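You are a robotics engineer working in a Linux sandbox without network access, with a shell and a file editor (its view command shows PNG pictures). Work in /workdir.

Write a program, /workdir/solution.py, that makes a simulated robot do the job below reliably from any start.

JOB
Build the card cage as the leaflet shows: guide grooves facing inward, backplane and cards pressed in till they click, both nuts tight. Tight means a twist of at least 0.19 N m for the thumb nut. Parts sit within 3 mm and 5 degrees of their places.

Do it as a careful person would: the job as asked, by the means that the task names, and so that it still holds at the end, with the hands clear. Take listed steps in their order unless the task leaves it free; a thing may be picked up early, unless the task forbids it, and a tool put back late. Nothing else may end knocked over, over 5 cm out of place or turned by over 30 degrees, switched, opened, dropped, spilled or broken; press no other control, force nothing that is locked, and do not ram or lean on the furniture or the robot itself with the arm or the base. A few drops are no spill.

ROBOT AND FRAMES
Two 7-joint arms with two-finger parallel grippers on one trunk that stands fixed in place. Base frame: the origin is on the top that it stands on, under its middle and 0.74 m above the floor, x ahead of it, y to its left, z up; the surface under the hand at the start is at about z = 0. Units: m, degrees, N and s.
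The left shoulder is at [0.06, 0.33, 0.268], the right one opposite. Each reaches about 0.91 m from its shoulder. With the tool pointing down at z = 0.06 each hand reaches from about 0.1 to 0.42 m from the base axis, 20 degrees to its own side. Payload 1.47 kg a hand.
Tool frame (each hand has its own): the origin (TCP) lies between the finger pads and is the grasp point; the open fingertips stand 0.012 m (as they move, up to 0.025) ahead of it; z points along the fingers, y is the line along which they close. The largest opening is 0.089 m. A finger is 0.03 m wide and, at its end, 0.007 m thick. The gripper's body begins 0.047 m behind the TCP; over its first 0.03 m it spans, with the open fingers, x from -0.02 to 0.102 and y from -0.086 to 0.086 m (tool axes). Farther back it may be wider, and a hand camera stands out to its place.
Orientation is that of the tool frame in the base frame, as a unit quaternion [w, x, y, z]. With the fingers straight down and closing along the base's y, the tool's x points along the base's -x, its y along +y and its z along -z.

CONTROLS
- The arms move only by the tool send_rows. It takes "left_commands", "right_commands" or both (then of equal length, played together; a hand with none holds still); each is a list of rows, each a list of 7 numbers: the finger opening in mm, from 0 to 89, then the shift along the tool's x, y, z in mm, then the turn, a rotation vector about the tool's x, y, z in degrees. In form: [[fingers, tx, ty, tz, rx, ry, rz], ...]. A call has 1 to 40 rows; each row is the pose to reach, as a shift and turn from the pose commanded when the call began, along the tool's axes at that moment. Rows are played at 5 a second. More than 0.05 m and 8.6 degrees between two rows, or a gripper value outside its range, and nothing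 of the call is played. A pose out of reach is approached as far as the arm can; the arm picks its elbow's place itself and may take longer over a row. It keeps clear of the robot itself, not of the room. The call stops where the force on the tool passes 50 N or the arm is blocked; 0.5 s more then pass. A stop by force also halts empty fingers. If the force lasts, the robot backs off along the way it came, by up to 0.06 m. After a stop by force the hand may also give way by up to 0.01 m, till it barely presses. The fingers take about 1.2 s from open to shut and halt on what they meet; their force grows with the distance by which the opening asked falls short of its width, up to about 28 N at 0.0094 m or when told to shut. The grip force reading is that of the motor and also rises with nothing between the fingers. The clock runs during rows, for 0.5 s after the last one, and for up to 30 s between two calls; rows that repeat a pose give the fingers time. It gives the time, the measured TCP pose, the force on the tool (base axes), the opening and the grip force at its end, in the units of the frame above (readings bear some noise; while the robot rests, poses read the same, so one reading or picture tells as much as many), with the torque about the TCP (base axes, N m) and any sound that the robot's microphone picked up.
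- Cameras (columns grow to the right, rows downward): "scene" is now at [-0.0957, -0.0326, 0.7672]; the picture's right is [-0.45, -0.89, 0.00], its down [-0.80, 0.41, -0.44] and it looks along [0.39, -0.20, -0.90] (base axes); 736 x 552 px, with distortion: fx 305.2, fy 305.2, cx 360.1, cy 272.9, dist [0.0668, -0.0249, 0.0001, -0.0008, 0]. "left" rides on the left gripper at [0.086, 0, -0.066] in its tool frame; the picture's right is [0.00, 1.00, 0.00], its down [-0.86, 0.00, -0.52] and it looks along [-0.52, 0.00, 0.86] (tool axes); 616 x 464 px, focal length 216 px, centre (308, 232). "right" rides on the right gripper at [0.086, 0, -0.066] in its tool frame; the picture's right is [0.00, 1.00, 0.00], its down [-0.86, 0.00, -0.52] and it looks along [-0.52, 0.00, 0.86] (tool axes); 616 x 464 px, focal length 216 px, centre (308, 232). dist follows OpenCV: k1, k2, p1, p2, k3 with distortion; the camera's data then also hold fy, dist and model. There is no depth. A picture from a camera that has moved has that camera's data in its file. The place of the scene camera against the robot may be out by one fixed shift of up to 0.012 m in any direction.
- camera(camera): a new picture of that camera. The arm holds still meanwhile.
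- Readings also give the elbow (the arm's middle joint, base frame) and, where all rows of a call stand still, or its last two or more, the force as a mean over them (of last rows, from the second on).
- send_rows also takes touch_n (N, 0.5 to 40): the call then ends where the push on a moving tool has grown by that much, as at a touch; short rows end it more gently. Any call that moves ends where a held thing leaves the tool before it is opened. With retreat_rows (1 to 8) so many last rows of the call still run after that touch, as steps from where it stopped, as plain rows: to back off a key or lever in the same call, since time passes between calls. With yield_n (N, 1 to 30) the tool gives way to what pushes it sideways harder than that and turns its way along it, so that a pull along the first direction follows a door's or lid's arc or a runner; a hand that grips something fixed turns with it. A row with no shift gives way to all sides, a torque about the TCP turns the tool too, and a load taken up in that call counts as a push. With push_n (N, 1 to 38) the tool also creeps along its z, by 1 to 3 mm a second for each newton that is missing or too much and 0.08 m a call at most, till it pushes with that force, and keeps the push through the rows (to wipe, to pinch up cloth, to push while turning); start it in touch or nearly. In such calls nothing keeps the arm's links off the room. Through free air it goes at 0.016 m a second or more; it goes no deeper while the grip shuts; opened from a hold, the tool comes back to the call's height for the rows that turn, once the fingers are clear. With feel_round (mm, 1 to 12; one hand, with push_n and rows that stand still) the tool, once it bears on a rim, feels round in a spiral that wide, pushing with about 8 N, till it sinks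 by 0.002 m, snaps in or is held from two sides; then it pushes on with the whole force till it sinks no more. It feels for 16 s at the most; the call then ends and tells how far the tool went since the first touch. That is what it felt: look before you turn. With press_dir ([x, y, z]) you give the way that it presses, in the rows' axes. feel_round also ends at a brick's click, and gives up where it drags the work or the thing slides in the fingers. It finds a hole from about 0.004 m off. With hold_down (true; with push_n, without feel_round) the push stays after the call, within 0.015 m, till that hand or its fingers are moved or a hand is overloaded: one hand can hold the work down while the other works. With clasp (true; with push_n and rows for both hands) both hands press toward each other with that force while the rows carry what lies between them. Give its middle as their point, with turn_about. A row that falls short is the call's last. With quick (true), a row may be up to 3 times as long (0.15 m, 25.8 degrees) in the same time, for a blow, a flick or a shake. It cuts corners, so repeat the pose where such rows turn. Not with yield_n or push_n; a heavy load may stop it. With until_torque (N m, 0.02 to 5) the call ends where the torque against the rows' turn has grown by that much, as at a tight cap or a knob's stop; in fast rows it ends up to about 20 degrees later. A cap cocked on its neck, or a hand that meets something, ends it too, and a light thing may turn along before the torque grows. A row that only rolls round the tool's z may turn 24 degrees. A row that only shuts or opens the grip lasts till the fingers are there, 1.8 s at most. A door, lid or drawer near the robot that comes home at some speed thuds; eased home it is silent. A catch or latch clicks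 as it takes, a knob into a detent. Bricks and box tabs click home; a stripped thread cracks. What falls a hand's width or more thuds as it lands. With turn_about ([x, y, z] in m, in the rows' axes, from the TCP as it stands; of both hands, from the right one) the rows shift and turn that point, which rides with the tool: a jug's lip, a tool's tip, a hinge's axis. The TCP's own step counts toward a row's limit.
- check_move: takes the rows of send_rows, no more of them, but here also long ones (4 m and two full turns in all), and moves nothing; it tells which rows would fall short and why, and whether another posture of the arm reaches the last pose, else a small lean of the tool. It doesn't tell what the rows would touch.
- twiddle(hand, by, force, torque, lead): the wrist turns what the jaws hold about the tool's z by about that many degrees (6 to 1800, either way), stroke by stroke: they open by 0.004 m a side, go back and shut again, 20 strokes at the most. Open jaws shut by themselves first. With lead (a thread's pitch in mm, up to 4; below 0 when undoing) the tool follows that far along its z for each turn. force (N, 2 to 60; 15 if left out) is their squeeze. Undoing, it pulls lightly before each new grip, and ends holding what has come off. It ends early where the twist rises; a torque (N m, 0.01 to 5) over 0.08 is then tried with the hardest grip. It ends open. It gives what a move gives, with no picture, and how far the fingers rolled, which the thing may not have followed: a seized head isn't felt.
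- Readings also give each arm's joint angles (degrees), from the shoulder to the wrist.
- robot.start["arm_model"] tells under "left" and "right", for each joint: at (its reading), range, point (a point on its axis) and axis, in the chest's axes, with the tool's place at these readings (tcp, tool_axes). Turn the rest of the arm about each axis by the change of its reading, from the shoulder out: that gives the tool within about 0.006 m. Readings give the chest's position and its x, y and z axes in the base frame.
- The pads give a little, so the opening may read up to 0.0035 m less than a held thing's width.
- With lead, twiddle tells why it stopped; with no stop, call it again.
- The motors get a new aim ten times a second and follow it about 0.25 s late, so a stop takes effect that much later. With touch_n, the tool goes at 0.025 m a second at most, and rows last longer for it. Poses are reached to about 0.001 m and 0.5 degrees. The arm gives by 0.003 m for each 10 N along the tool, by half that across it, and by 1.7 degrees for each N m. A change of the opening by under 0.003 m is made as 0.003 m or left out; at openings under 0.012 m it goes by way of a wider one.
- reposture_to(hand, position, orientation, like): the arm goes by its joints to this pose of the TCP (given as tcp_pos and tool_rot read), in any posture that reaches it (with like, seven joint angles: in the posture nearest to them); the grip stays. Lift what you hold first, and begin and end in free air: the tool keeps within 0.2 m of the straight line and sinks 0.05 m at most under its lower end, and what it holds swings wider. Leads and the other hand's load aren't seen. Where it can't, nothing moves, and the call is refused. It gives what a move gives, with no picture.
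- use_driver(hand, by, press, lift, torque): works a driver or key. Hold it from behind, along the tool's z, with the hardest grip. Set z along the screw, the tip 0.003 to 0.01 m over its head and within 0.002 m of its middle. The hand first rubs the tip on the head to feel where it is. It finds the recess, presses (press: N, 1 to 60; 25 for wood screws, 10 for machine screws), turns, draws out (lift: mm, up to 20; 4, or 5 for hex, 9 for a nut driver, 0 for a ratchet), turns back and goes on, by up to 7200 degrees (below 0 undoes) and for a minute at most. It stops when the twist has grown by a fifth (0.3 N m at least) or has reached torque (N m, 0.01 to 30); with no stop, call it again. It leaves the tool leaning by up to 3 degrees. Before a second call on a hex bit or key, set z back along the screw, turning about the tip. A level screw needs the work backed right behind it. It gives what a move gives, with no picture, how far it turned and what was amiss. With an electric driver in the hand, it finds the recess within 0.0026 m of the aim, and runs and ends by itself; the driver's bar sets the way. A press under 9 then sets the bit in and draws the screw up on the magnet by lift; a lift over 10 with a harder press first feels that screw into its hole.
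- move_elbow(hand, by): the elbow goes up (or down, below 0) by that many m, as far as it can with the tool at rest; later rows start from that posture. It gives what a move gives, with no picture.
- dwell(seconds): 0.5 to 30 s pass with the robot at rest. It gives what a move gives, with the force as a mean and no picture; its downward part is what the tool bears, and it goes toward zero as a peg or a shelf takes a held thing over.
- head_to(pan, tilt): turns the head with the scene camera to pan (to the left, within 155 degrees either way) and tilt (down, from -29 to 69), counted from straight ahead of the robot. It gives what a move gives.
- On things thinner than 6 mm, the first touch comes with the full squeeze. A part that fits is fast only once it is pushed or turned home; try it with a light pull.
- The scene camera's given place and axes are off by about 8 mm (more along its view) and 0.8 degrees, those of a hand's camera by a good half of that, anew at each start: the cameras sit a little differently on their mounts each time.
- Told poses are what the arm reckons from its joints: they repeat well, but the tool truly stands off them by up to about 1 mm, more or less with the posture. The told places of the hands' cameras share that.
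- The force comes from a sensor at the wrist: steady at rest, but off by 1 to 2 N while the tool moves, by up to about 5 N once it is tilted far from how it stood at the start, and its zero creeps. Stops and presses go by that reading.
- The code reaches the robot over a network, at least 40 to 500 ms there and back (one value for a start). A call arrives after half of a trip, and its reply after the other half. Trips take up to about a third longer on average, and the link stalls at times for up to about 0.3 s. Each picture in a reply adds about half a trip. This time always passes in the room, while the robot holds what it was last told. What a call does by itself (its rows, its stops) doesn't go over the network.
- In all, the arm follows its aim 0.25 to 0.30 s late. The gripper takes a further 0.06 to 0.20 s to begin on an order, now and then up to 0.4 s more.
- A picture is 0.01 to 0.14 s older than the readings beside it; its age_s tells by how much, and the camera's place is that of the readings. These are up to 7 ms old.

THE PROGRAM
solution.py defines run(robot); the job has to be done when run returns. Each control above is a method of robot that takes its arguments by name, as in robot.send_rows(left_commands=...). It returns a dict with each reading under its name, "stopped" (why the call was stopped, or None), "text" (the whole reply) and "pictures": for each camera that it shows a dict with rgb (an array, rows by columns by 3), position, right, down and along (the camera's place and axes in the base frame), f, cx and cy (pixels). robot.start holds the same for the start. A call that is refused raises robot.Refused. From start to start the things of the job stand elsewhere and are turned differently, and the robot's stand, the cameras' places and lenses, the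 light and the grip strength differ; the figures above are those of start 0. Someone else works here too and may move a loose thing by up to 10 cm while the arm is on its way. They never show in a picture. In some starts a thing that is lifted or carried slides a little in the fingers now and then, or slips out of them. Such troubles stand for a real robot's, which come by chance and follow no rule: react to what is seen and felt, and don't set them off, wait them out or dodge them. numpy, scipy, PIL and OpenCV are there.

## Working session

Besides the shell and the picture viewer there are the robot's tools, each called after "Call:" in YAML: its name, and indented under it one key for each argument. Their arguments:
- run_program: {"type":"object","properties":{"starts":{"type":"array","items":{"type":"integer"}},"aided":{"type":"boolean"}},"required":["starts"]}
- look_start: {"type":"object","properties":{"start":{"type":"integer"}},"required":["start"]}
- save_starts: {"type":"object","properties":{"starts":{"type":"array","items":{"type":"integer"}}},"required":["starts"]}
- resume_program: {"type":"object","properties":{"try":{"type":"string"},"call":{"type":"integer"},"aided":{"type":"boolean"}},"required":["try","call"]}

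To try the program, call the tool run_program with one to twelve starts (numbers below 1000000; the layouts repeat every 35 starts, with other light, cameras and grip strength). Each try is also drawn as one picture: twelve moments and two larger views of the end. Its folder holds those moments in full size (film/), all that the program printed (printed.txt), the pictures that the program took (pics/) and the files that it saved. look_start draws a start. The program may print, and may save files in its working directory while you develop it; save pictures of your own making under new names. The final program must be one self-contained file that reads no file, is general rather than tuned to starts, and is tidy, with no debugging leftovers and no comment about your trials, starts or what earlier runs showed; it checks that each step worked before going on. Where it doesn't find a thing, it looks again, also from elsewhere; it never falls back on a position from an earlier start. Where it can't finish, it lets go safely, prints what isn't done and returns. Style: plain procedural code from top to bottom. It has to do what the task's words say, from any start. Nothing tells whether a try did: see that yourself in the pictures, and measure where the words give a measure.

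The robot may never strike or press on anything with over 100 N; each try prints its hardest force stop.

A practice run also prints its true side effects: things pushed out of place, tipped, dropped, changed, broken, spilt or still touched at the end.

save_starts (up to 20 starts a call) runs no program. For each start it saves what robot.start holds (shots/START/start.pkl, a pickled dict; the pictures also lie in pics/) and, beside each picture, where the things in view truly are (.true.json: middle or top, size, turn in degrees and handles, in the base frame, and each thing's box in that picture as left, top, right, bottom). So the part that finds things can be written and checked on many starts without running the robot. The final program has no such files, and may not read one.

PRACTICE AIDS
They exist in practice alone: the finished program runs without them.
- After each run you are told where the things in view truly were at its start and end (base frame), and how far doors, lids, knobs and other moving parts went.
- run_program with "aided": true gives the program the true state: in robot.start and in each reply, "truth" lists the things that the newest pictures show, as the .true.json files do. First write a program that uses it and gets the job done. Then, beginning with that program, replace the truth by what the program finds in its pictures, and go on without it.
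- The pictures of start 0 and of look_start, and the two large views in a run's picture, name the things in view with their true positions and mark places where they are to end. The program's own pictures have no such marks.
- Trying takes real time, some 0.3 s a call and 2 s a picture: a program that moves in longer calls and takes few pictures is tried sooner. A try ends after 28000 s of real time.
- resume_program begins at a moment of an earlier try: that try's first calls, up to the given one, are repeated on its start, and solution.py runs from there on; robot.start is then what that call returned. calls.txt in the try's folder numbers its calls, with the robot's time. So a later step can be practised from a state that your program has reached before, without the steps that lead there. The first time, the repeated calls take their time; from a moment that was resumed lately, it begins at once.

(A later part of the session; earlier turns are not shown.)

View /tmp/o.png

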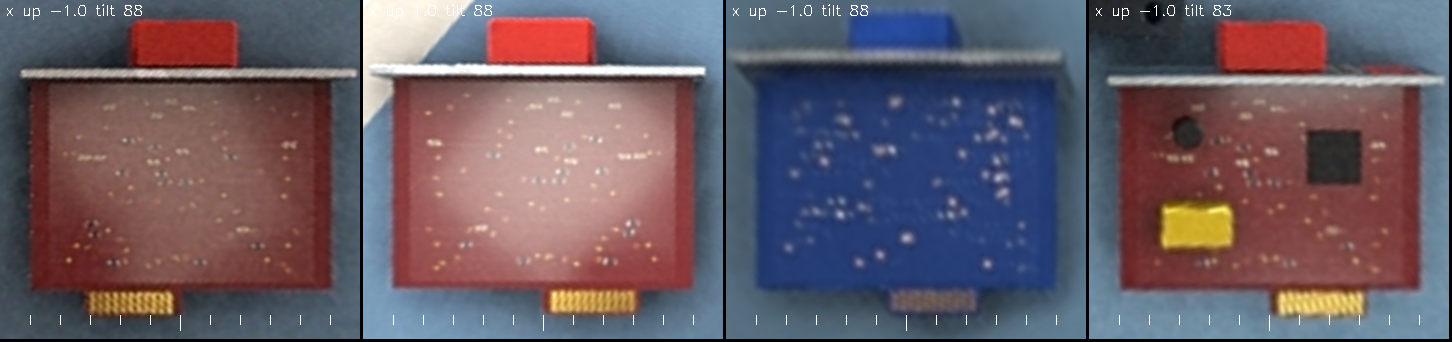

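```bash
cd /workdir && ls -la src dev && wc -l src/*
```

```text
dev:
total 61052
drwxr-xr-x  2 agent agent     4096 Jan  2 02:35 .
drwxr-xr-x 14 agent agent     4096 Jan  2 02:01 ..
-rw-r--r--  1 agent agent      450 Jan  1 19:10 D9.pkl
-rw-r--r--  1 agent agent    47328 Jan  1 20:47 W010.pkl
-rw-r--r--  1 agent agent    13912 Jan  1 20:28 cal010.pkl
-rw-r--r--  1 agent agent 62274698 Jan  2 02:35 drops.pkl
-rw-r--r--  1 agent agent      366 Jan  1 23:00 ed.py
-rw-r--r--  1 agent agent     2215 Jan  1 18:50 ex1.py
-rw-r--r--  1 agent agent     1298 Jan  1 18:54 ex2.py
-rw-r--r--  1 agent agent     3969 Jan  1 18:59 ex3.py
-rw-r--r--  1 agent agent     2162 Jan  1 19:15 ex4.py
-rw-r--r--  1 agent agent     2537 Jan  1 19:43 ex5.py
-rw-r--r--  1 agent agent     1514 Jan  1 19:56 ex6.py
-rw-r--r--  1 agent agent     2321 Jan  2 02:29 exp_drop.py
-rw-r--r--  1 agent agent     1962 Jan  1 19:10 fit_cage.py
-rw-r--r--  1 agent agent     2869 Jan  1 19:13 fit_rest.py
-rw-r--r--  1 agent agent      862 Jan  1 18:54 kin0.py
-rw-r--r--  1 agent agent     2932 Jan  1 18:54 kin1.py
-rwxr-xr-x  1 agent agent      200 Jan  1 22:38 lg.sh
-rw-r--r--  1 agent agent     2428 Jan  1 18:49 lib0.py
-rw-r--r--  1 agent agent     3488 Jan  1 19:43 lib1.py
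-rw-r--r--  1 agent agent      782 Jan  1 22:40 mk_held.py
-rw-r--r--  1 agent agent      869 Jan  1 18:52 mont.py
-rw-r--r--  1 agent agent     4245 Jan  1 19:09 pfit.py
-rw-r--r--  1 agent agent     2579 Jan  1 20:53 probe.py
-rw-r--r--  1 agent agent     1411 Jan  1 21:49 probe2.py
-rw-r--r--  1 agent agent     1021 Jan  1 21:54 probe3.py
-rw-r--r--  1 agent agent      958 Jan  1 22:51 probe4.py
-rw-r--r--  1 agent agent     1019 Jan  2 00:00 sum.py
-rw-r--r--  1 agent agent     1725 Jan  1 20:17 survey0.py
-rw-r--r--  1 agent agent     1541 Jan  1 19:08 sweep.py
-rw-r--r--  1 agent agent     1906 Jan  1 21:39 t_bundle.py
-rw-r--r--  1 agent agent     1568 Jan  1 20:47 t_find.py
-rw-r--r--  1 agent agent     1031 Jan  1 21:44 t_fing.py
-rw-r--r--  1 agent agent     2004 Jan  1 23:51 t_plan.py
-rw-r--r--  1 agent agent     1208 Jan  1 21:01 t_probe.py
-rw-r--r--  1 agent agent     2178 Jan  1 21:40 t_resid.py
-rw-r--r--  1 agent agent     1629 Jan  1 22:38 t_slides.py
-rw-r--r--  1 agent agent      512 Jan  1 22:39 t_when.py
-rw-r--r--  1 agent agent     4421 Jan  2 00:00 tap.py
-rw-r--r--  1 agent agent      563 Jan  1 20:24 tape.py
-rw-r--r--  1 agent agent     2623 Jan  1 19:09 vis0.py
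-rw-r--r--  1 agent agent     4217 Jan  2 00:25 vt.py

src:
total 100
drwxr-xr-x  2 agent agent  4096 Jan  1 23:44 .
drwxr-xr-x 14 agent agent  4096 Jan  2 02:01 ..
-rw-r--r--  1 agent agent  1430 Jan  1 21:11 a_geom.py
-rw-r--r--  1 agent agent  8706 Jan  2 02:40 b_shape.py
-rw-r--r--  1 agent agent  3569 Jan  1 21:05 c_arm.py
-rw-r--r--  1 agent agent  9644 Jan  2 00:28 d_see.py
-rw-r--r--  1 agent agent  6205 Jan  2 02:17 e_find.py
-rw-r--r--  1 agent agent  3049 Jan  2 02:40 f_world.py
-rw-r--r--  1 agent agent 10381 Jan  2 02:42 g_plan.py
-rw-r--r--  1 agent agent  6244 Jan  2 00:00 h_move.py
-rw-r--r--  1 agent agent 11362 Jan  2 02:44 i_know.py
-rw-r--r--  1 agent agent 14468 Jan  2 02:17 j_work.py
   56 src/a_geom.py
  181 src/b_shape.py
   78 src/c_arm.py
  195 src/d_see.py
  104 src/e_find.py
   58 src/f_world.py
  207 src/g_plan.py
  157 src/h_move.py
  241 src/i_know.py
  328 src/j_work.py
 1605 total
```

```bash
cd /workdir && cat src/a_*.py src/b_*.py
```

```text
import cv2
import numpy as np
from scipy.optimize import linear_sum_assignment
from scipy.spatial.transform import Rotation

HANDS = ('left', 'right')


# ---------------------------------------------------------------- frames (mm, degrees, 4 x 4 poses)

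def pose(x=0.0, y=0.0, z=0.0, rx=0.0, ry=0.0, rz=0.0):
    """The pose with this shift and this rotation vector."""
    T = np.eye(4)
    T[:3, :3] = cv2.Rodrigues(np.radians([rx, ry, rz], dtype=float))[0]
    T[:3, 3] = x, y, z
    return T


def twist(T):
    """Shift and rotation vector of a pose: the inverse of pose()."""
    return np.r_[T[:3, 3], np.degrees(Rotation.from_matrix(T[:3, :3]).as_rotvec())]


def inv(T):
    U = np.eye(4)
    U[:3, :3] = T[:3, :3].T
    U[:3, 3] = -T[:3, :3].T @ T[:3, 3]
    return U


def carry(T, points):
    return np.asarray(points, float) @ T[:3, :3].T + T[:3, 3]


def moved(T, shift):
    """The pose shifted along the base axes."""
    U = T.copy()
    U[:3, 3] += shift
    return U


def wrap(angle):
    return (angle + 180.0) % 360.0 - 180.0


def yaw_of(T):
    return np.degrees(np.arctan2(T[1, 0] - T[0, 1], T[0, 0] + T[1, 1]))


def unit(v):
    return v / (np.linalg.norm(v, axis=-1, keepdims=True) + 1e-12)


def downward(x, y, z, heading, lean=0.0):
    """Tool pointing down, its camera looking toward the heading; lean swings the fingers toward it."""
    return pose(x, y, z, rz=heading) @ pose(ry=180.0 - lean)


# ---------------------------------------------------------------- shapes
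# A shape has edges, which are fitted to pictures; boxes, which hide edges and must not be run into; and spots
# of colour, by which it is found. An edge is (start, end, normal of its face, shade, radius): shade +1 or -1
# tells that its face is the brighter (in red) or the darker side; with a radius it is a flank of a rod about that line.

def polygon(corners, shade=0):
    corners = np.array(corners, float)
    normal = unit(np.cross(corners, np.roll(corners, -1, 0)).sum(0))
    return [(a, b, normal, shade, 0.0) for a, b in zip(corners, np.roll(corners, -1, 0))]


def patch(axis, side, level, u0, u1, v0, v1, shade=0):
    """A rectangle square to an axis and facing to one side of it."""
    corners = [np.roll([level, u, v], axis) for u, v in ((u0, v0), (u1, v0), (u1, v1), (u0, v1))]
    return polygon(corners[::side], shade)


def lid(x, y, z, width, depth, shade=0):
    return patch(2, 1, z, x - width / 2, x + width / 2, y - depth / 2, y + depth / 2, shade)


def disc(x, y, z, radius, shade=0):
    angles = np.linspace(0, 2 * np.pi, 17)[:-1]
    return polygon([(x + 1.02 * radius * np.cos(a), y + 1.02 * radius * np.sin(a), z) for a in angles], shade)


def rod(x, y, z0, z1, radius, shade=0):
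    return [(np.array([x, y, z0]), np.array([x, y, z1]), np.zeros(3), shade * s, radius * s) for s in (1, -1)]


def box(x, y, z0, z1, width, depth):
    return np.array([[x - width / 2, y - depth / 2, z0], [x + width / 2, y + depth / 2, z1]])


def outline(block, shade=0):
    """The edges of a box, each to be used only where it stands against the background."""
    edges = []
    for axis in range(3):
        u, v = (axis + 1) % 3, (axis + 2) % 3
        for side, level in ((-1, block[0, axis]), (1, block[1, axis])):
            edges += [edge[:4] + (np.nan,) for edge in patch(axis, side, level, *block[:, u], *block[:, v], shade)]
    return edges


def spots(colour, z, xs, ys):
    return colour, z, np.array([(x, y) for x in xs for y in ys], float)


def surround(width, depth):
    """Spots of bare mat round a footprint."""
    xs, ys = np.linspace(-width / 2, width / 2, 9), np.linspace(-depth / 2, depth / 2, 5)
    return 'mat', 3, np.array([(x, y) for x in xs for y in ys if x in xs[[0, -1]] or y in ys[[0, -1]]])


def shape(edges, boxes, colours=(), step=2.5):
    rows = []
    for a, b, normal, shade, radius in edges:
        count = max(1, int(np.linalg.norm(b - a) / step + 0.37))
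        rows += [np.r_[a + (b - a) * (k + 0.5) / count, unit(b - a), normal, shade, radius] for k in range(count)]
    return {'edges': np.array(rows).reshape(-1, 11), 'boxes': np.reshape(boxes, (-1, 2, 3)), 'colours': colours}


# ---------------------------------------------------------------- the things of the kit
# Each has its origin under its middle. The front of the cage, with the colour marks, is toward -y.

COLOURS = ('red', 'green', 'blue', 'yellow')
SLOTS = (-60, -20, 20, 60)
RACK_SLOTS = (-66, -22, 22, 66)
CONNECTORS = ((-16, 38), (-6, 34), (9, 36), (19, 30))
STUDS = ((-104, 30), (104, 30))


def cage_shape():
    floor = box(0, 0, 0, 6.4, 230, 135.2)
    edges, boxes = [edge for edge in lid(0, 0, 6.4, 224, 135.2) if edge[0][1] == edge[1][1]], [floor]
    for x, y in ((0, 0), (84, 20), (-84, 20), (40, 28), (40, -28), (-40, 28), (-40, -28)):
        edges += disc(x, y, 14, 4, 1)
    for x in SLOTS:
        for y in (-52, 52):
            edges += lid(x, y, 28.5, 20, 18, 1) + lid(x, y, 27, 15, 13, -1)
            boxes.append(box(x, y, 6.4, 26.5, 20, 18))
    for x, y in STUDS:
        side = np.sign(x)
        wall, post = box(113.6 * side, 0, 0, 82.5, 2.8, 135.2), box(x, y, 6.4, 101.3, 14, 14)
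        edges += outline(wall) + lid(x, y, 101.3, 14, 14) + rod(x, y, 105, 125, 3, 1) + disc(x, y, 128, 2.4, 1)
        for vent in range(-50, 11, 10):
            edges += patch(0, -side, 112.2 * side, vent - 2, vent + 2, 29.5, 69, -1)
            edges += patch(0, side, 115 * side, vent - 2, vent + 2, 29.5, 69, -1)
        boxes += [wall, post, box(x, y, 101.3, 127, 4, 4)]
    return shape(edges, boxes, [spots('steel', 3, range(-70, 71, 20), (-16, 16)), spots('black', 26, SLOTS, (-52, 52)),
                                spots('steel', 26, (-40, 0, 40), (-50, 50)), surround(270, 190)])


def board_shape():
    plate = box(0, 0, 0, 2, 184, 78)
    edges, boxes = outline(plate, -1) + disc(84, -20, 2, 3.2) + disc(-84, -20, 2, 3.2), [plate]
    for x, (y, length) in zip(SLOTS, CONNECTORS):
        boxes.append(box(x, y, 2, 15.3, 12, length))
        edges += outline(boxes[-1], 1) + lid(x, y, 13.8, 2.4, length - 5.4, -1) + lid(x + 12, -34, 2.4, 7.3, 7.3, 1)
    light = np.array([(x + dx, y + dy) for x, (y, _) in zip(SLOTS, CONNECTORS) for dx in (-3, 3) for dy in (-10, 0, 10)])
    return shape(edges, boxes, [spots('black', 3, (-84, -40, 0, 40, 84), (-22, 0, 22)), ('white', 13, light),
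                                surround(210, 104)])


def holder_shape():
    plate = box(0, 0, 0, 4, 190, 80)
    boxes = [plate] + [box(x, y, 4, 15.5, 20, 18) for x in SLOTS for y in (-26, 26)]
    return shape(outline(plate, -1) + disc(89, 0, 4.5, 2.8, 1) + disc(-89, 0, 4.5, 2.8, 1), boxes,
                 [spots('black', 3, range(-80, 81, 20), (-30, 0, 30)), spots('white', 88, SLOTS, (-26, 26)),
                  surround(220, 110)])


def guide_shape():
    body = box(0, 0, 0, 88, 14, 12)
    top = [(x, y, 88) for x, y in ((-7, -6), (-3.9, -6), (-3.9, -1), (3.9, -1), (3.9, -6), (7, -6), (7, 6), (-7, 6))]
    flanks = [edge for edge in outline(body, 1) if min(edge[0][2], edge[1][2]) < 88]
    return shape(flanks + polygon(top), [body], [spots('white', 86, (-3, 3), (-3, 3)), spots('white', 45, (0,), (0,)),
                                                 surround(50, 50)], step=2.0)


def rack_shape():
    plate = box(0, 0, 0, 4, 203, 117)
    boxes = [plate] + [box(x, 0, 4, 28, 9, 107) for x in RACK_SLOTS]
    return shape(outline(plate, -1) + disc(96, 0, 4.5, 2.8, 1) + disc(-96, 0, 4.5, 2.8, 1), boxes,
                 [spots('vivid', 99, RACK_SLOTS, (-10, 0, 10)), spots('vivid', 88, RACK_SLOTS, (-40,)),
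                  spots('steel', 88, RACK_SLOTS, (34, 42)), surround(240, 150)])


def card_shape():
    boxes = [box(0, 0, 9, 78.5, 1.6, 100), box(0, 0, 78.5, 81.4, 19.5, 107), box(0, 0, 81.4, 97, 12.4, 33.5)]
    return shape(outline(boxes[0]) + outline(boxes[1]) + outline(boxes[2]) + lid(0, -40, 81.4, 14, 16), boxes, step=2.0)


def bar_shape():
    body = box(0, 0, 0, 12, 16, 228)
    return shape(outline(body, -1) + disc(0, 104, 12, 3.7) + disc(0, -104, 12, 3.7), [body],
                 [spots('black', 13, (0,), range(-90, 91, 10)), spots('mat', 3, (-26, 26), range(-100, 101, 20)),
                  spots('black', 13, (-4, 0, 4), (-110, -96, 96, 110)), spots('mat', 13, (-8, 0, 8), (-128, 128))])


def nut_shape():
    return shape(disc(0, 0, 14, 12.5) + disc(0, 0, 14, 3.25, -1) + rod(0, 0, 1, 13, 12.5), [box(0, 0, 0, 13.8, 17, 17)],
                 [spots('yellow', 13, (-5, 5), (-5, 5)), surround(50, 50)], step=1.5)


def easel_shape():
    """The foot of the leaflet, from the middle of its front edge."""
    foot = box(0, 94, 0, 5, 420, 188)
    ends = [spots(colour, 3, [side * x], (6, 12)) for side in (1, -1) for colour, x in (('white', 200), ('mat', 226))]
    return shape(outline(foot), [foot],
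                 [spots('white', 3, range(-190, 191, 20), (12,)), spots('mat', 3, range(-190, 191, 20), (-14,))] + ends)


def sheet_shape():
    sheet = box(0, 150, -3, 0, 420, 300)
    return shape(outline(sheet), [sheet], step=5.0)


def round_boxes(z0, z1, radius):
    return [box(0, 0, z0, z1, a * radius, b * radius) for a, b in ((2, 0.7), (1.55, 1.55), (0.7, 2))]


def fingers_shape(gap):
    """The finger pads as they show in a picture, in the tool frame."""
    tip = fingertip(gap) - 0.9
    pads = [box(0, side * (gap / 2 + 3.5), tip - 35, tip, 29.4, 6.6) for side in (1, -1)]
    edges = [(a, b, *rest) for pad in pads for a, b, *rest in outline(pad, -1)
             if min(a[2], b[2]) == tip or (a[2] != b[2] and a[0] < 0)]
    return shape(edges, pads, step=1.0)


def gripper_boxes(gap):
    """Camera, body, upper links, and for each finger its pad, knuckle and lower link, in the tool frame."""
    tip, half = fingertip(gap), gap / 2
    boxes = [box(70, 0, -100, -47, 64, 44), box(0, 0, -280, -47, 76, 104), box(0, 0, -77, -40, 36, 104 + 0.76 * gap)]
    for side in (1, -1):
        boxes += [box(0, side * (half + 3.5), tip - 37, tip, 30, 7), box(0, side * (half + 10), tip - 55, tip - 30, 32, 20),
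                  box(0, side * (half + 19), tip - 72, tip - 50, 32, 30)]
    return np.array(boxes)
```

```bash
cd /workdir && cat src/c_*.py src/d_*.py src/e_*.py src/f_*.py
```

```text
# ---------------------------------------------------------------- the arms

SHOULDER = {'left': np.array([60.0, 330.0, 268.0]), 'right': np.array([60.0, -330.0, 268.0])}
MIRROR = {'left': np.array([-1, 1, -1, 1, -1, 1, -1]), 'right': np.ones(7)}
UPPER_ARM, FOREARM, WRIST = np.array([52.5, 0, 293]), np.array([-77.5, 0, 342.5]), np.array([-76, 0, 246.8])
JOINT_RANGE = np.array([[-150, -108, -100, 34, -85, -60, -166], [150, 115, 100, 179.8, 85, 150, 166]])


def turns(axis, angles):
    """Rotation matrices about the y (1) or z (2) axis; the angles are in radians."""
    R = np.zeros(np.shape(angles) + (3, 3))
    u, v = (axis + 1) % 3, (axis + 2) % 3
    R[..., axis, axis] = 1
    R[..., u, u] = R[..., v, v] = np.cos(angles)
    R[..., v, u] = np.sin(angles)
    R[..., u, v] = -np.sin(angles)
    return R


def tool_at(hand, joints):
    q = np.radians(joints * MIRROR[hand])
    upper = turns(2, q[0]) @ turns(1, q[1]) @ turns(2, q[2])
    fore = upper @ turns(1, q[3])
    wrist = fore @ turns(2, q[4]) @ turns(1, q[5])
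    T = np.eye(4)
    T[:3, :3] = wrist @ turns(2, q[6] + np.pi)
    T[:3, 3] = SHOULDER[hand] + upper @ UPPER_ARM + fore @ FOREARM + wrist @ WRIST
    return T


def postures(hand, T, rolls):
    """The joint angles that give the pose for each angle of the last joint, and how awkward each is."""
    wrist = T[:3, :3] @ turns(2, -np.radians(rolls) - np.pi)
    span = T[:3, 3] - wrist @ WRIST - SHOULDER[hand]
    a, b = np.linalg.norm(UPPER_ARM), np.linalg.norm(FOREARM)
    with np.errstate(invalid='ignore', divide='ignore'):
        q4 = np.arccos(((span ** 2).sum(1) - a * a - b * b) / (2 * a * b))
        q4 += np.arcsin(UPPER_ARM[0] / a) - np.arcsin(FOREARM[0] / b)
        bent = turns(1, -q4) @ UPPER_ARM + FOREARM
        seen = np.einsum('nij,ni->nj', wrist, span)
        q5 = np.arcsin(-seen[:, 1] / bent[:, 0])
    q6 = np.arctan2(bent[:, 0] * np.cos(q5), bent[:, 2]) - np.arctan2(seen[:, 0], seen[:, 2])
    upper = wrist @ turns(1, -q6) @ turns(2, -q5) @ turns(1, -q4)
    side = np.where(upper[:, 2, 0] > 0, -1, 1)
    q1 = np.arctan2(side * upper[:, 1, 2], side * upper[:, 0, 2])
    q2 = side * np.arccos(np.clip(upper[:, 2, 2], -1, 1))
    q3 = np.arctan2(side * upper[:, 2, 1], -side * upper[:, 2, 0])
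    q = np.c_[wrap(np.degrees(np.c_[q1, q2, q3, q4, q5, q6])), rolls]
    fine = ((q >= JOINT_RANGE[0]) & (q <= JOINT_RANGE[1])).all(1)
    return q * MIRROR[hand], np.where(fine, abs(q[:, 2]) + 0.5 * abs(q[:, 4]), np.inf)


def posture(hand, T):
    """The elbow-up posture that holds the tool at the pose, or None."""
    rolls = np.arange(JOINT_RANGE[0, 6], JOINT_RANGE[1, 6] + 1, 2.0)
    q, awkward = postures(hand, T, rolls)
    if np.isfinite(awkward.min()):
        q, awkward = postures(hand, T, rolls[awkward.argmin()] + np.linspace(-2, 2, 81))
    return q[awkward.argmin()] if awkward.min() < 100 else None


def bearing(hand, T):
    """Distance and direction of a pose from the arm's own column."""
    x, y = T[:2, 3] - SHOULDER[hand][:2]
    return np.hypot(x, y), np.degrees(np.arctan2(y, x))


def upright(hand, distance, direction, height, roll=0.0):
    """Tool down at that distance and direction from the column; with no roll the camera looks at the column."""
    x, y = SHOULDER[hand][:2] + distance * np.array([np.cos(np.radians(direction)), np.sin(np.radians(direction))])
    return downward(x, y, height, direction + 180 + roll)


def fingertip(gap):
    """How far the fingertips stand ahead of the tool's origin."""
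    return np.sqrt(55.0 ** 2 - (gap / 2 - 8.95) ** 2) - 30.04


# ---------------------------------------------------------------- what is known of the room
# Each thing has a shape and a pose; the pose counts from what it rides on: the bench (None), a thing or a hand.

state = {}
things = {}


def put(name, T, base=None):
    """Notes that the thing is at this pose of the base frame and from now on rides on the base."""
    things[name].update(base=base, pose=inv(where(base)) @ T)


def where(name):
    if name is None:
        return np.eye(4)
    if name in HANDS:
        return state['tool'][name]
    return where(things[name]['base']) @ things[name]['pose']


def family(name):
    """The thing and all that rides on it."""
    return [name] + [member for other in things if things[other]['base'] == name for member in family(other)]


def blocks(T, boxes):
    """Boxes given in a frame, as the poses of their middles and their half sizes."""
    frames = np.repeat(T[None], len(boxes), 0)
    frames[:, :3, 3] = carry(T, boxes.mean(1))
    return frames, (boxes[:, 1] - boxes[:, 0]) / 2


def joined(parts):
    parts = list(parts) + [(np.zeros((0, 4, 4)), np.zeros((0, 3)))]
    return np.concatenate([part[0] for part in parts]), np.concatenate([part[1] for part in parts])


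def solids(names):
    return joined(blocks(where(name), things[name]['shape']['boxes']) for name in names)


def overlap(ours, theirs, margin):
    """Whether any of our blocks comes nearer than the margin to any of theirs (by separating axes)."""
    (A, a), (B, b) = ours, theirs
    span = B[None, :, :3, 3] - A[:, None, :3, 3]
    extent = np.einsum('nij,nj->ni', abs(A[:, :3, :3]), a)[:, None] + np.einsum('nij,nj->ni', abs(B[:, :3, :3]), b)
    i, j = np.nonzero((abs(span) < extent + margin).all(2))
    U, V = A[i, :3, :3].transpose(0, 2, 1), B[j, :3, :3].transpose(0, 2, 1)
    axes = np.concatenate([U, V, unit(np.cross(U[:, :, None], V[:, None] + 1e-6)).reshape(-1, 9, 3)], 1)
    gaps = abs(np.einsum('nki,ni->nk', axes, span[i, j]))
    for W, half in ((U, a[i]), (V, b[j])):
        gaps -= np.einsum('nkm,nm->nk', abs(np.einsum('nki,nmi->nkm', axes, W)), half)
    return bool((gaps.max(1) < margin).any())


# ---------------------------------------------------------------- pictures

MOUNT = pose(86.45, 0, -66.1, ry=-31.147) @ pose(rz=90)


def slopes_of(rgb):
    smooth = cv2.GaussianBlur(rgb.astype(np.float32), (0, 0), 0.6)
    return [cv2.Scharr(smooth, -1, dx, 1 - dx, scale=1 / 32) for dx in (1, 0)]


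def make_view(hand, picture, gap):
    camera = np.eye(4)
    camera[:3, :3] = Rotation.from_matrix(np.array([picture[k] for k in ('right', 'down', 'along')]).T).as_matrix()
    camera[:3, 3] = np.array(picture['position']) * 1000
    return {'hand': hand, 'camera': camera, 'tool': camera @ inv(MOUNT), 'gap': gap, 'rgb': picture['rgb'],
            'slopes': slopes_of(picture['rgb']), 'f': picture['f'], 'centre': np.array([picture['cx'], picture['cy']]) - 0.5}


def eye(view):
    """The camera's true pose: the told one, corrected for how it sits on its mount."""
    return view['camera'] @ state['mount'][view['hand']]


def project(view, X):
    return X[..., :2] / np.maximum(X[..., 2:], 1.0) * view['f'] + view['centre']


def in_picture(view, pixels, margin):
    return (pixels > margin).all(-1) & (pixels < np.array(view['rgb'].shape[1::-1]) - 1 - margin).all(-1)


def hidden(origin, points, frames, halves):
    """Which sight lines from the origin to the points pass through one of the blocks."""
    start = np.einsum('bi,bij->bj', origin - frames[:, :3, 3], frames[:, :3, :3]).astype(np.float32)
    near, far = 0.0, 1.0
    for k in range(3):
        ray = ((points - origin) @ frames[:, :3, k].T).astype(np.float32) + 1e-6
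        a, b = (-halves[:, k] - start[:, k]).astype(np.float32) / ray, (halves[:, k] - start[:, k]).astype(np.float32) / ray
        near, far = np.maximum(near, np.minimum(a, b)), np.minimum(far, np.maximum(a, b))
    return (near < far).any(1)


def visible_edges(name, view):
    """The edge samples of a thing and its riders that the view should show, in the thing's frame."""
    members, T, origin = family(name), where(name), eye(view)[:3, 3]
    rows = []
    for member in members:
        U, edges = where(member), things[member]['shape']['edges']
        rows.append(np.c_[carry(U, edges[:, :3]), edges[:, 3:6] @ U[:3, :3].T, edges[:, 6:9] @ U[:3, :3].T, edges[:, 9:]])
    point, along, normal, shade, radius = np.split(np.concatenate(rows), [3, 6, 9, 10], axis=1)
    sight = unit(origin - point)
    point = point + np.nan_to_num(radius) * unit(np.cross(along, sight))
    seen = ((normal * sight).sum(1) > 0.1) | ~normal.any(1)
    seen &= ~np.isnan(radius[:, 0]) | ((np.cross(along, normal) * sight).sum(1) < 0.1)
    seen &= (abs((along * sight).sum(1)) < 0.97) & in_picture(view, project(view, carry(inv(eye(view)), point)), 4)
    seen = np.flatnonzero(seen & ((point - origin) @ eye(view)[:3, 2] > 25))
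    own, others = solids(members), solids(other for other in things if other not in members)
    screens = [(own[0], own[1] - 0.2)]
    if name != 'fingers':
        screens += [(others[0], others[1] + 1.0), blocks(view['tool'], gripper_boxes(view['gap'])[1:])]
    seen = seen[~hidden(origin, point[seen] + 1.5 * sight[seen], *joined(screens))]
    return carry(inv(T), point[seen]), along[seen] @ T[:3, :3], shade[seen, 0]


def trace(view, T, samples, reach):
    """Looks across each sample for edges in the picture.

    Returns their weights and offsets (pixels), and how the offsets change with the thing's and the camera's pose.
    """
    point, along, shade = samples
    U = inv(eye(view)) @ T
    X = carry(U, point)
    pixel = project(view, X)
    tangent = unit(project(view, X + along @ U[:3, :3].T) - pixel)
    across = np.c_[tangent[:, 1], -tangent[:, 0]]
    steps = np.arange(-2 * reach - 1, 2 * reach + 2) / 2
    at = (pixel[:, None] + steps[:, None] * across[:, None]).astype(np.float32)
    gx, gy = (cv2.remap(slope, at, None, cv2.INTER_CUBIC) for slope in view['slopes'])
    rise = gx * across[:, None, :1] + gy * across[:, None, 1:]
    strength = np.sqrt((rise ** 2).mean(2))
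    a, b, c = strength[:, :-2], strength[:, 1:-1], strength[:, 2:]
    lighter = np.where(shade[:, None] > 0, rise[..., 0], rise.sum(2))
    square = ((rise ** 2).sum(2) > 0.8 * (gx ** 2 + gy ** 2).sum(2)) & (lighter * shade[:, None] >= 0)
    weight = np.where((b >= a) & (b > c) & (b > 2) & square[:, 1:-1], b / (b + 5), 0)
    offset = steps[1:-1] + 0.25 * (a - c) / np.minimum(a - 2 * b + c, -1e-3)
    g = np.c_[across * view['f'], -(across * (pixel - view['centre'])).sum(1)] / X[:, 2:]
    h = g @ U[:3, :3]
    return weight, offset, np.c_[h, np.radians(np.cross(point, h))], -np.c_[g, np.radians(np.cross(X, g))]


def fit(pairs, spreads, mount_spread=(0,) * 6, search=True):
    """Moves things, and the camera on its mount, till their edges lie on those in the pictures.

    pairs lists (thing, view); spreads gives for each thing how unsure its six freedoms are, in its own axes.
    Returns the share of the edge samples that were matched.
    """
    names, hand = list(spreads), pairs[0][1]['hand']
    spread = np.r_[np.ravel([spreads[name] for name in names]), mount_spread] + 1e-4
    total, chance = np.zeros(len(spread)), np.random.default_rng(0)
    for stage, width in enumerate((1.0, 0.35) * search + (0, 0, 0, 0)):
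        if stage in (0, 2):
            samples = [visible_edges(name, view) for name, view in pairs]
        weights, offsets, slopes, reach = [], [], [], 24 if width else 4
        for (name, view), some in zip(pairs, samples):
            if len(some[0]):
                weight, offset, by_thing, by_mount = trace(view, where(name), some, reach)
                slope = np.zeros((len(weight), len(spread)))
                slope[:, 6 * names.index(name):][:, :6], slope[:, -6:] = by_thing, by_mount
                weights.append(weight), offsets.append(offset), slopes.append(slope)
        if sum(map(len, weights)) < 12:
            return 0.0
        weight, offset, slope = np.concatenate(weights), np.concatenate(offsets), np.concatenate(slopes)
        if width:
            step = best_shift(weight, slope, spread * width, chance)
        else:
            scale = (1.5, 1.0, 0.7, 0.6)[stage - 2 * search]
            weight = weight / (1 + (offset / scale) ** 2) ** 2
            nearest = np.arange(len(weight)), weight.argmax(1)
            weight, offset = weight[nearest], offset[nearest]
            normal = slope.T @ (slope * weight[:, None]) + np.diag(spread ** -2)
            step = np.linalg.solve(normal, slope.T @ (weight * offset) - total / spread ** 2)
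        total += step
        for k, name in enumerate(names):
            things[name]['pose'] = things[name]['pose'] @ pose(*step[6 * k:6 * k + 6])
        state['mount'][hand] = state['mount'][hand] @ pose(*step[-6:])
    return float(np.mean((weight > 0) & (abs(offset - slope @ step) < 0.9)))


def best_shift(weight, slope, spread, chance):
    """Of many random changes of pose, the one that lays most samples on edges."""
    some = chance.permutation(len(weight))[:600]
    weight, slope = weight[some], slope[some]
    shifts = chance.normal(size=(3000, len(spread))) * spread * chance.uniform(0.3, 1.3, (3000, 1))
    blur = 1.2 + 0.3 * np.sqrt((slope ** 2 @ spread ** 2).mean())
    cells = np.arange(weight.shape[1])
    merit = np.minimum(weight @ np.exp(-0.5 * ((cells[:, None] - cells) / blur) ** 2), 0.8)
    cell = np.clip(np.rint(2 * shifts @ slope.T).astype(int) + len(cells) // 2, 0, len(cells) - 1)
    return shifts[merit[np.arange(len(some)), cell].sum(1).argmax()]


# ---------------------------------------------------------------- finding things by their colours
# Ranges of brightness, warmth and greenness, as logarithms against the colour of the mat.

PAINT = {'mat': ((-0.6, -0.14, -0.08), (0.35, 0.15, 0.08)), 'black': ((-4, -0.1, -0.2), (-0.55, 0.8, 0.12)),
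         'steel': ((-0.7, 0.18, -0.1), (0.7, 0.52, 0.06)), 'white': ((-0.1, 0.3, -0.1), (1.2, 0.8, 0.1)),
         'red': ((-1.0, 0.9, -1.5), (0.5, 4, -0.2)), 'green': ((-0.9, -0.3, 0.25), (0.4, 0.6, 1.5)),
         'blue': ((-0.8, -2.5, -0.4), (0.5, -0.25, 0.1)), 'yellow': ((-0.7, 0.85, 0.08), (0.7, 4, 1.2))}
CELL = 4.0
MAP_CORNER, MAP_SIZE = np.array([-100, -700]), (200, 350)
CORNERS = np.array([(x, y, z) for x in (-1, 1) for y in (-1, 1) for z in (-1, 1)], float)


def painted(view, colour):
    """Where the picture has that colour, as ones and zeros."""
    if colour == 'covered':
        return 1 - painted(view, 'mat')
    if 'tones' not in view:
        rgb = cv2.GaussianBlur(view['rgb'].astype(np.float32), (0, 0), 0.7) + 6
        upper = rgb[:260:4, ::4].reshape(-1, 3)
        blueness = upper[:, 2] / upper[:, 0]
        low, high = np.percentile(blueness, [78, 95])
        r, g, b = cv2.split(np.log(rgb / np.median(upper[(blueness >= low) & (blueness <= high)], 0)))
        view['tones'] = cv2.merge([(r + g + b) / 3, r - b, g - (r + b) / 2])
    ranges = [PAINT[c] for c in (COLOURS if colour == 'vivid' else [colour])]
    return np.max([cv2.inRange(view['tones'], np.array(low), np.array(high)) for low, high in ranges], 0) / np.float32(255)


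def outlook(view, screens):
    """How well each pixel shows the bench: best straight down, not at all behind the gripper or the screens."""
    E = eye(view)
    rows, columns = np.indices(view['rgb'].shape[:2], np.float32)
    x, y = (columns - view['centre'][0]) / view['f'], (rows - view['centre'][1]) / view['f']
    steep = -(E[2, 0] * x + E[2, 1] * y + E[2, 2]) / np.sqrt(1 + x * x + y * y)
    weight = (np.maximum(steep, 0) ** 2 * (400 / E[2, 3]) ** 2).astype(np.float32)
    for frame, half in zip(*joined([screens, blocks(view['tool'], gripper_boxes(view['gap'])[1:])])):
        X = carry(inv(E) @ frame, CORNERS * half)
        cuts = [a + (b - a) * (10 - a[2]) / (b[2] - a[2]) for a in X[X[:, 2] < 10] for b in X[X[:, 2] > 10]]
        if (X[:, 2] > 10).any():
            pixels = project(view, np.array([*X[X[:, 2] > 10], *cuts]))
            cv2.fillConvexPoly(weight, cv2.convexHull(np.rint(pixels).astype(np.int32)), 0)
    return weight


def colour_maps(views, wanted, corner, size, screens):
    """Plans of the bench, one for each (colour, height): the share of the views that show the colour there."""
    shown, seen = np.full((2, len(wanted), size[1], size[0]), 0.03, np.float32)
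    shown *= 0.2
    for view in views:
        weight, U = outlook(view, screens), inv(eye(view))
        K = np.array([[view['f'], 0, view['centre'][0]], [0, view['f'], view['centre'][1]], [0, 0, 1]])
        for k, (colour, z) in enumerate(wanted):
            H = K @ U[:3] @ np.array([[CELL, 0, corner[0]], [0, CELL, corner[1]], [0, 0, z], [0, 0, 1]])
            for plan, picture in ((shown[k], weight * painted(view, colour)), (seen[k], weight)):
                plan += cv2.warpPerspective(picture, H, tuple(size), flags=cv2.INTER_LINEAR | cv2.WARP_INVERSE_MAP)
    return shown / seen


def likely_places(name, views, middle, reach):
    """The free poses on the bench, within reach (x, y) of the middle, at which the thing's colours fit best."""
    groups = things[name]['shape']['colours']
    frames, halves = solids(other for other in things if other not in family(name))
    border = int(max(np.linalg.norm(points, axis=1).max() for _, _, points in groups) / CELL) + 2
    half = np.ceil(np.array(reach) / CELL).astype(int)
    corner = np.array(middle) - (half + border) * CELL
    maps = colour_maps(views, [group[:2] for group in groups], corner, 2 * (half + border) + 1, (frames, halves + 4))
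    yaws = np.arange(0, things[name]['symmetry'], 5.0)
    score = np.ones((len(yaws), 2 * half[1] + 1, 2 * half[0] + 1), np.float32)
    for plan, (_, _, points) in zip(maps, groups):
        for layer, yaw in zip(score, yaws):
            cells = np.rint(points @ pose(rz=yaw)[:2, :2].T / CELL).astype(int) + border
            layer *= sum(plan[j:j + layer.shape[0], i:i + layer.shape[1]] for i, j in cells) / len(cells)
    places = []
    for _ in range(8):
        k, j, i = np.unravel_index(score.argmax(), score.shape)
        match, T = score[k, j, i] ** (1 / len(groups)), pose(*corner + CELL * (np.array([i, j]) + border), rz=yaws[k])
        core = things[name]['shape']['boxes'][:1] + [(7, 7, 0), (-7, -7, 0)]
        if match > 0.55 and not overlap(blocks(T, core), (frames, halves), -1):
            places.append((match, T))
        score[abs(wrap(yaws - yaws[k])) < 30, max(j - 7, 0):j + 8, max(i - 7, 0):i + 8] = 0
    return [place for place in places[:5] if place[0] > 0.85 * places[0][0]]


def clearest(name, views, count):
    """The views that show most of the thing, all from one hand."""
    def worth(view):
        return len(visible_edges(name, view)[0]) / np.linalg.norm(where(name)[:3, 3] - view['camera'][:3, 3]) ** 2
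    views = sorted(views, key=worth, reverse=True)
    return [view for view in views if view['hand'] == views[0]['hand']][:count]


def find(name, views, middle=(300, 0), reach=(560, 920), least=0.5):
    """Searches the views for the thing and leaves it at the best place; tells whether it is really there."""
    before, results = things[name]['pose'], [(0.0, 0.0, None)]
    for colour_match, T in likely_places(name, views, middle, reach):
        put(name, T)
        pairs = [(name, view) for view in clearest(name, views, 3)]
        fit(pairs, {name: (6, 6, 0, 0, 0, 2.5)})
        results.append((colour_match, fit(pairs, {name: (2, 2, 1.5, 0.3, 0.3, 1)}), where(name)))
        _log('   cand', name, twist(where(name))[[0, 1, 5]], round(colour_match, 2), round(results[-1][1], 2))
    _, edge_match, T = max(results, key=lambda result: result[0] + result[1])
    things[name]['pose'] = T if edge_match > least else before
    return edge_match > least


GUIDES = [f'guide {k + 1}' for k in range(8)]
CARDS = [f'{colour} card' for colour in COLOURS]
NUTS = ['first nut', 'second nut']
NOWHERE = pose(z=-5000)


def list_things():
    def add(name, its_shape, T=NOWHERE, base=None, symmetry=360):
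        things[name] = {'shape': its_shape, 'pose': T, 'base': base, 'symmetry': symmetry, 'tried': [], 'seated': False}

    things.clear()
    add('trunk', shape([], round_boxes(0, 62, 52) + [box(-22, 0, 60, 132, 216, 70), box(-55, 0, 132, 800, 150, 70)]), pose())
    for hand in HANDS:
        add(hand + ' column', shape([], round_boxes(0, 330, 66)), pose(*SHOULDER[hand][:2]))
    add('leaflet', easel_shape())
    add('sheet', sheet_shape(), pose(z=4, rx=60), 'leaflet')
    add('rack', rack_shape())
    for name, x in zip(CARDS, RACK_SLOTS):
        add(name, card_shape(), pose(x, 0, 4), 'rack')
    add('holder', holder_shape(), symmetry=180)
    for k, name in enumerate(GUIDES):
        add(name, guide_shape(), pose(rz=180 * (k // 4)) @ pose(SLOTS[k % 4], 26, 4.4), 'holder')
    add('spot', shape([], []))
    add('cage', cage_shape())
    add('backplane', board_shape())
    add('bar', bar_shape(), symmetry=180)
    for name in NUTS:
        add(name, nut_shape(), symmetry=1)


def recolour_cage():
    """Sets the spots of colour by which the cage is found to what has been built into it."""
    tops = {name: things[name]['pose'][:2, 3] for name in family('cage')[1:]}
    guides, cards = ([tops[name] + (0, y) for name in names if name in tops for y in ys]
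                     for names, ys in ((GUIDES, (-3, 3)), (CARDS, (-10, 0, 10))))
    sockets = [(x, y) for x in SLOTS for y in (-52, 52) if all(np.hypot(*(top - (x, y))) > 5 for top in guides)]
    groups = [('black', 26, sockets), ('white', 95, [] if cards else guides), ('vivid', 116, cards)]
    things['cage']['shape']['colours'] = [(colour, z, np.array(points)) for colour, z, points in groups if points] + [
        spots('covered', 3, range(-105, 106, 35), (-58, 0, 58)), spots('covered', 76, (-113, 113), (-58, -20, 20, 58)),
        surround(270, 190)]


def calibrate(views, names):
    """Finds how a camera sits on its mount, from the fingers and from things that it saw from several sides.

    The fingers stand out dark when the brightest of all the pictures is taken at each pixel.
    """
    fingers = {**views[0], 'slopes': slopes_of(np.max([view['rgb'] for view in views], 0))}
    things['fingers'] = {'shape': fingers_shape(fingers['gap']), 'pose': fingers['tool'], 'base': None}
    spreads = {'fingers': (0,) * 6, **{name: (3, 3, 1, 0.2, 0.2, 1.5) for name in names}}
    pairs = [('fingers', fingers)] * (6 if names else 1) + [(name, view) for name in names for view in views]
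    for shift, turn in [(1, 0.4)] * 4 if names else [(6, 0), (3, 0), (1, 0)]:
        for name in names:
            fit([(name, view) for view in clearest(name, views, 3)], {name: (2, 2, 1.5, 0, 0, 0.7)})
        fit(pairs, spreads, (shift, shift, shift, turn, turn, turn + 0.1), search=not names)
    del things['fingers']
```

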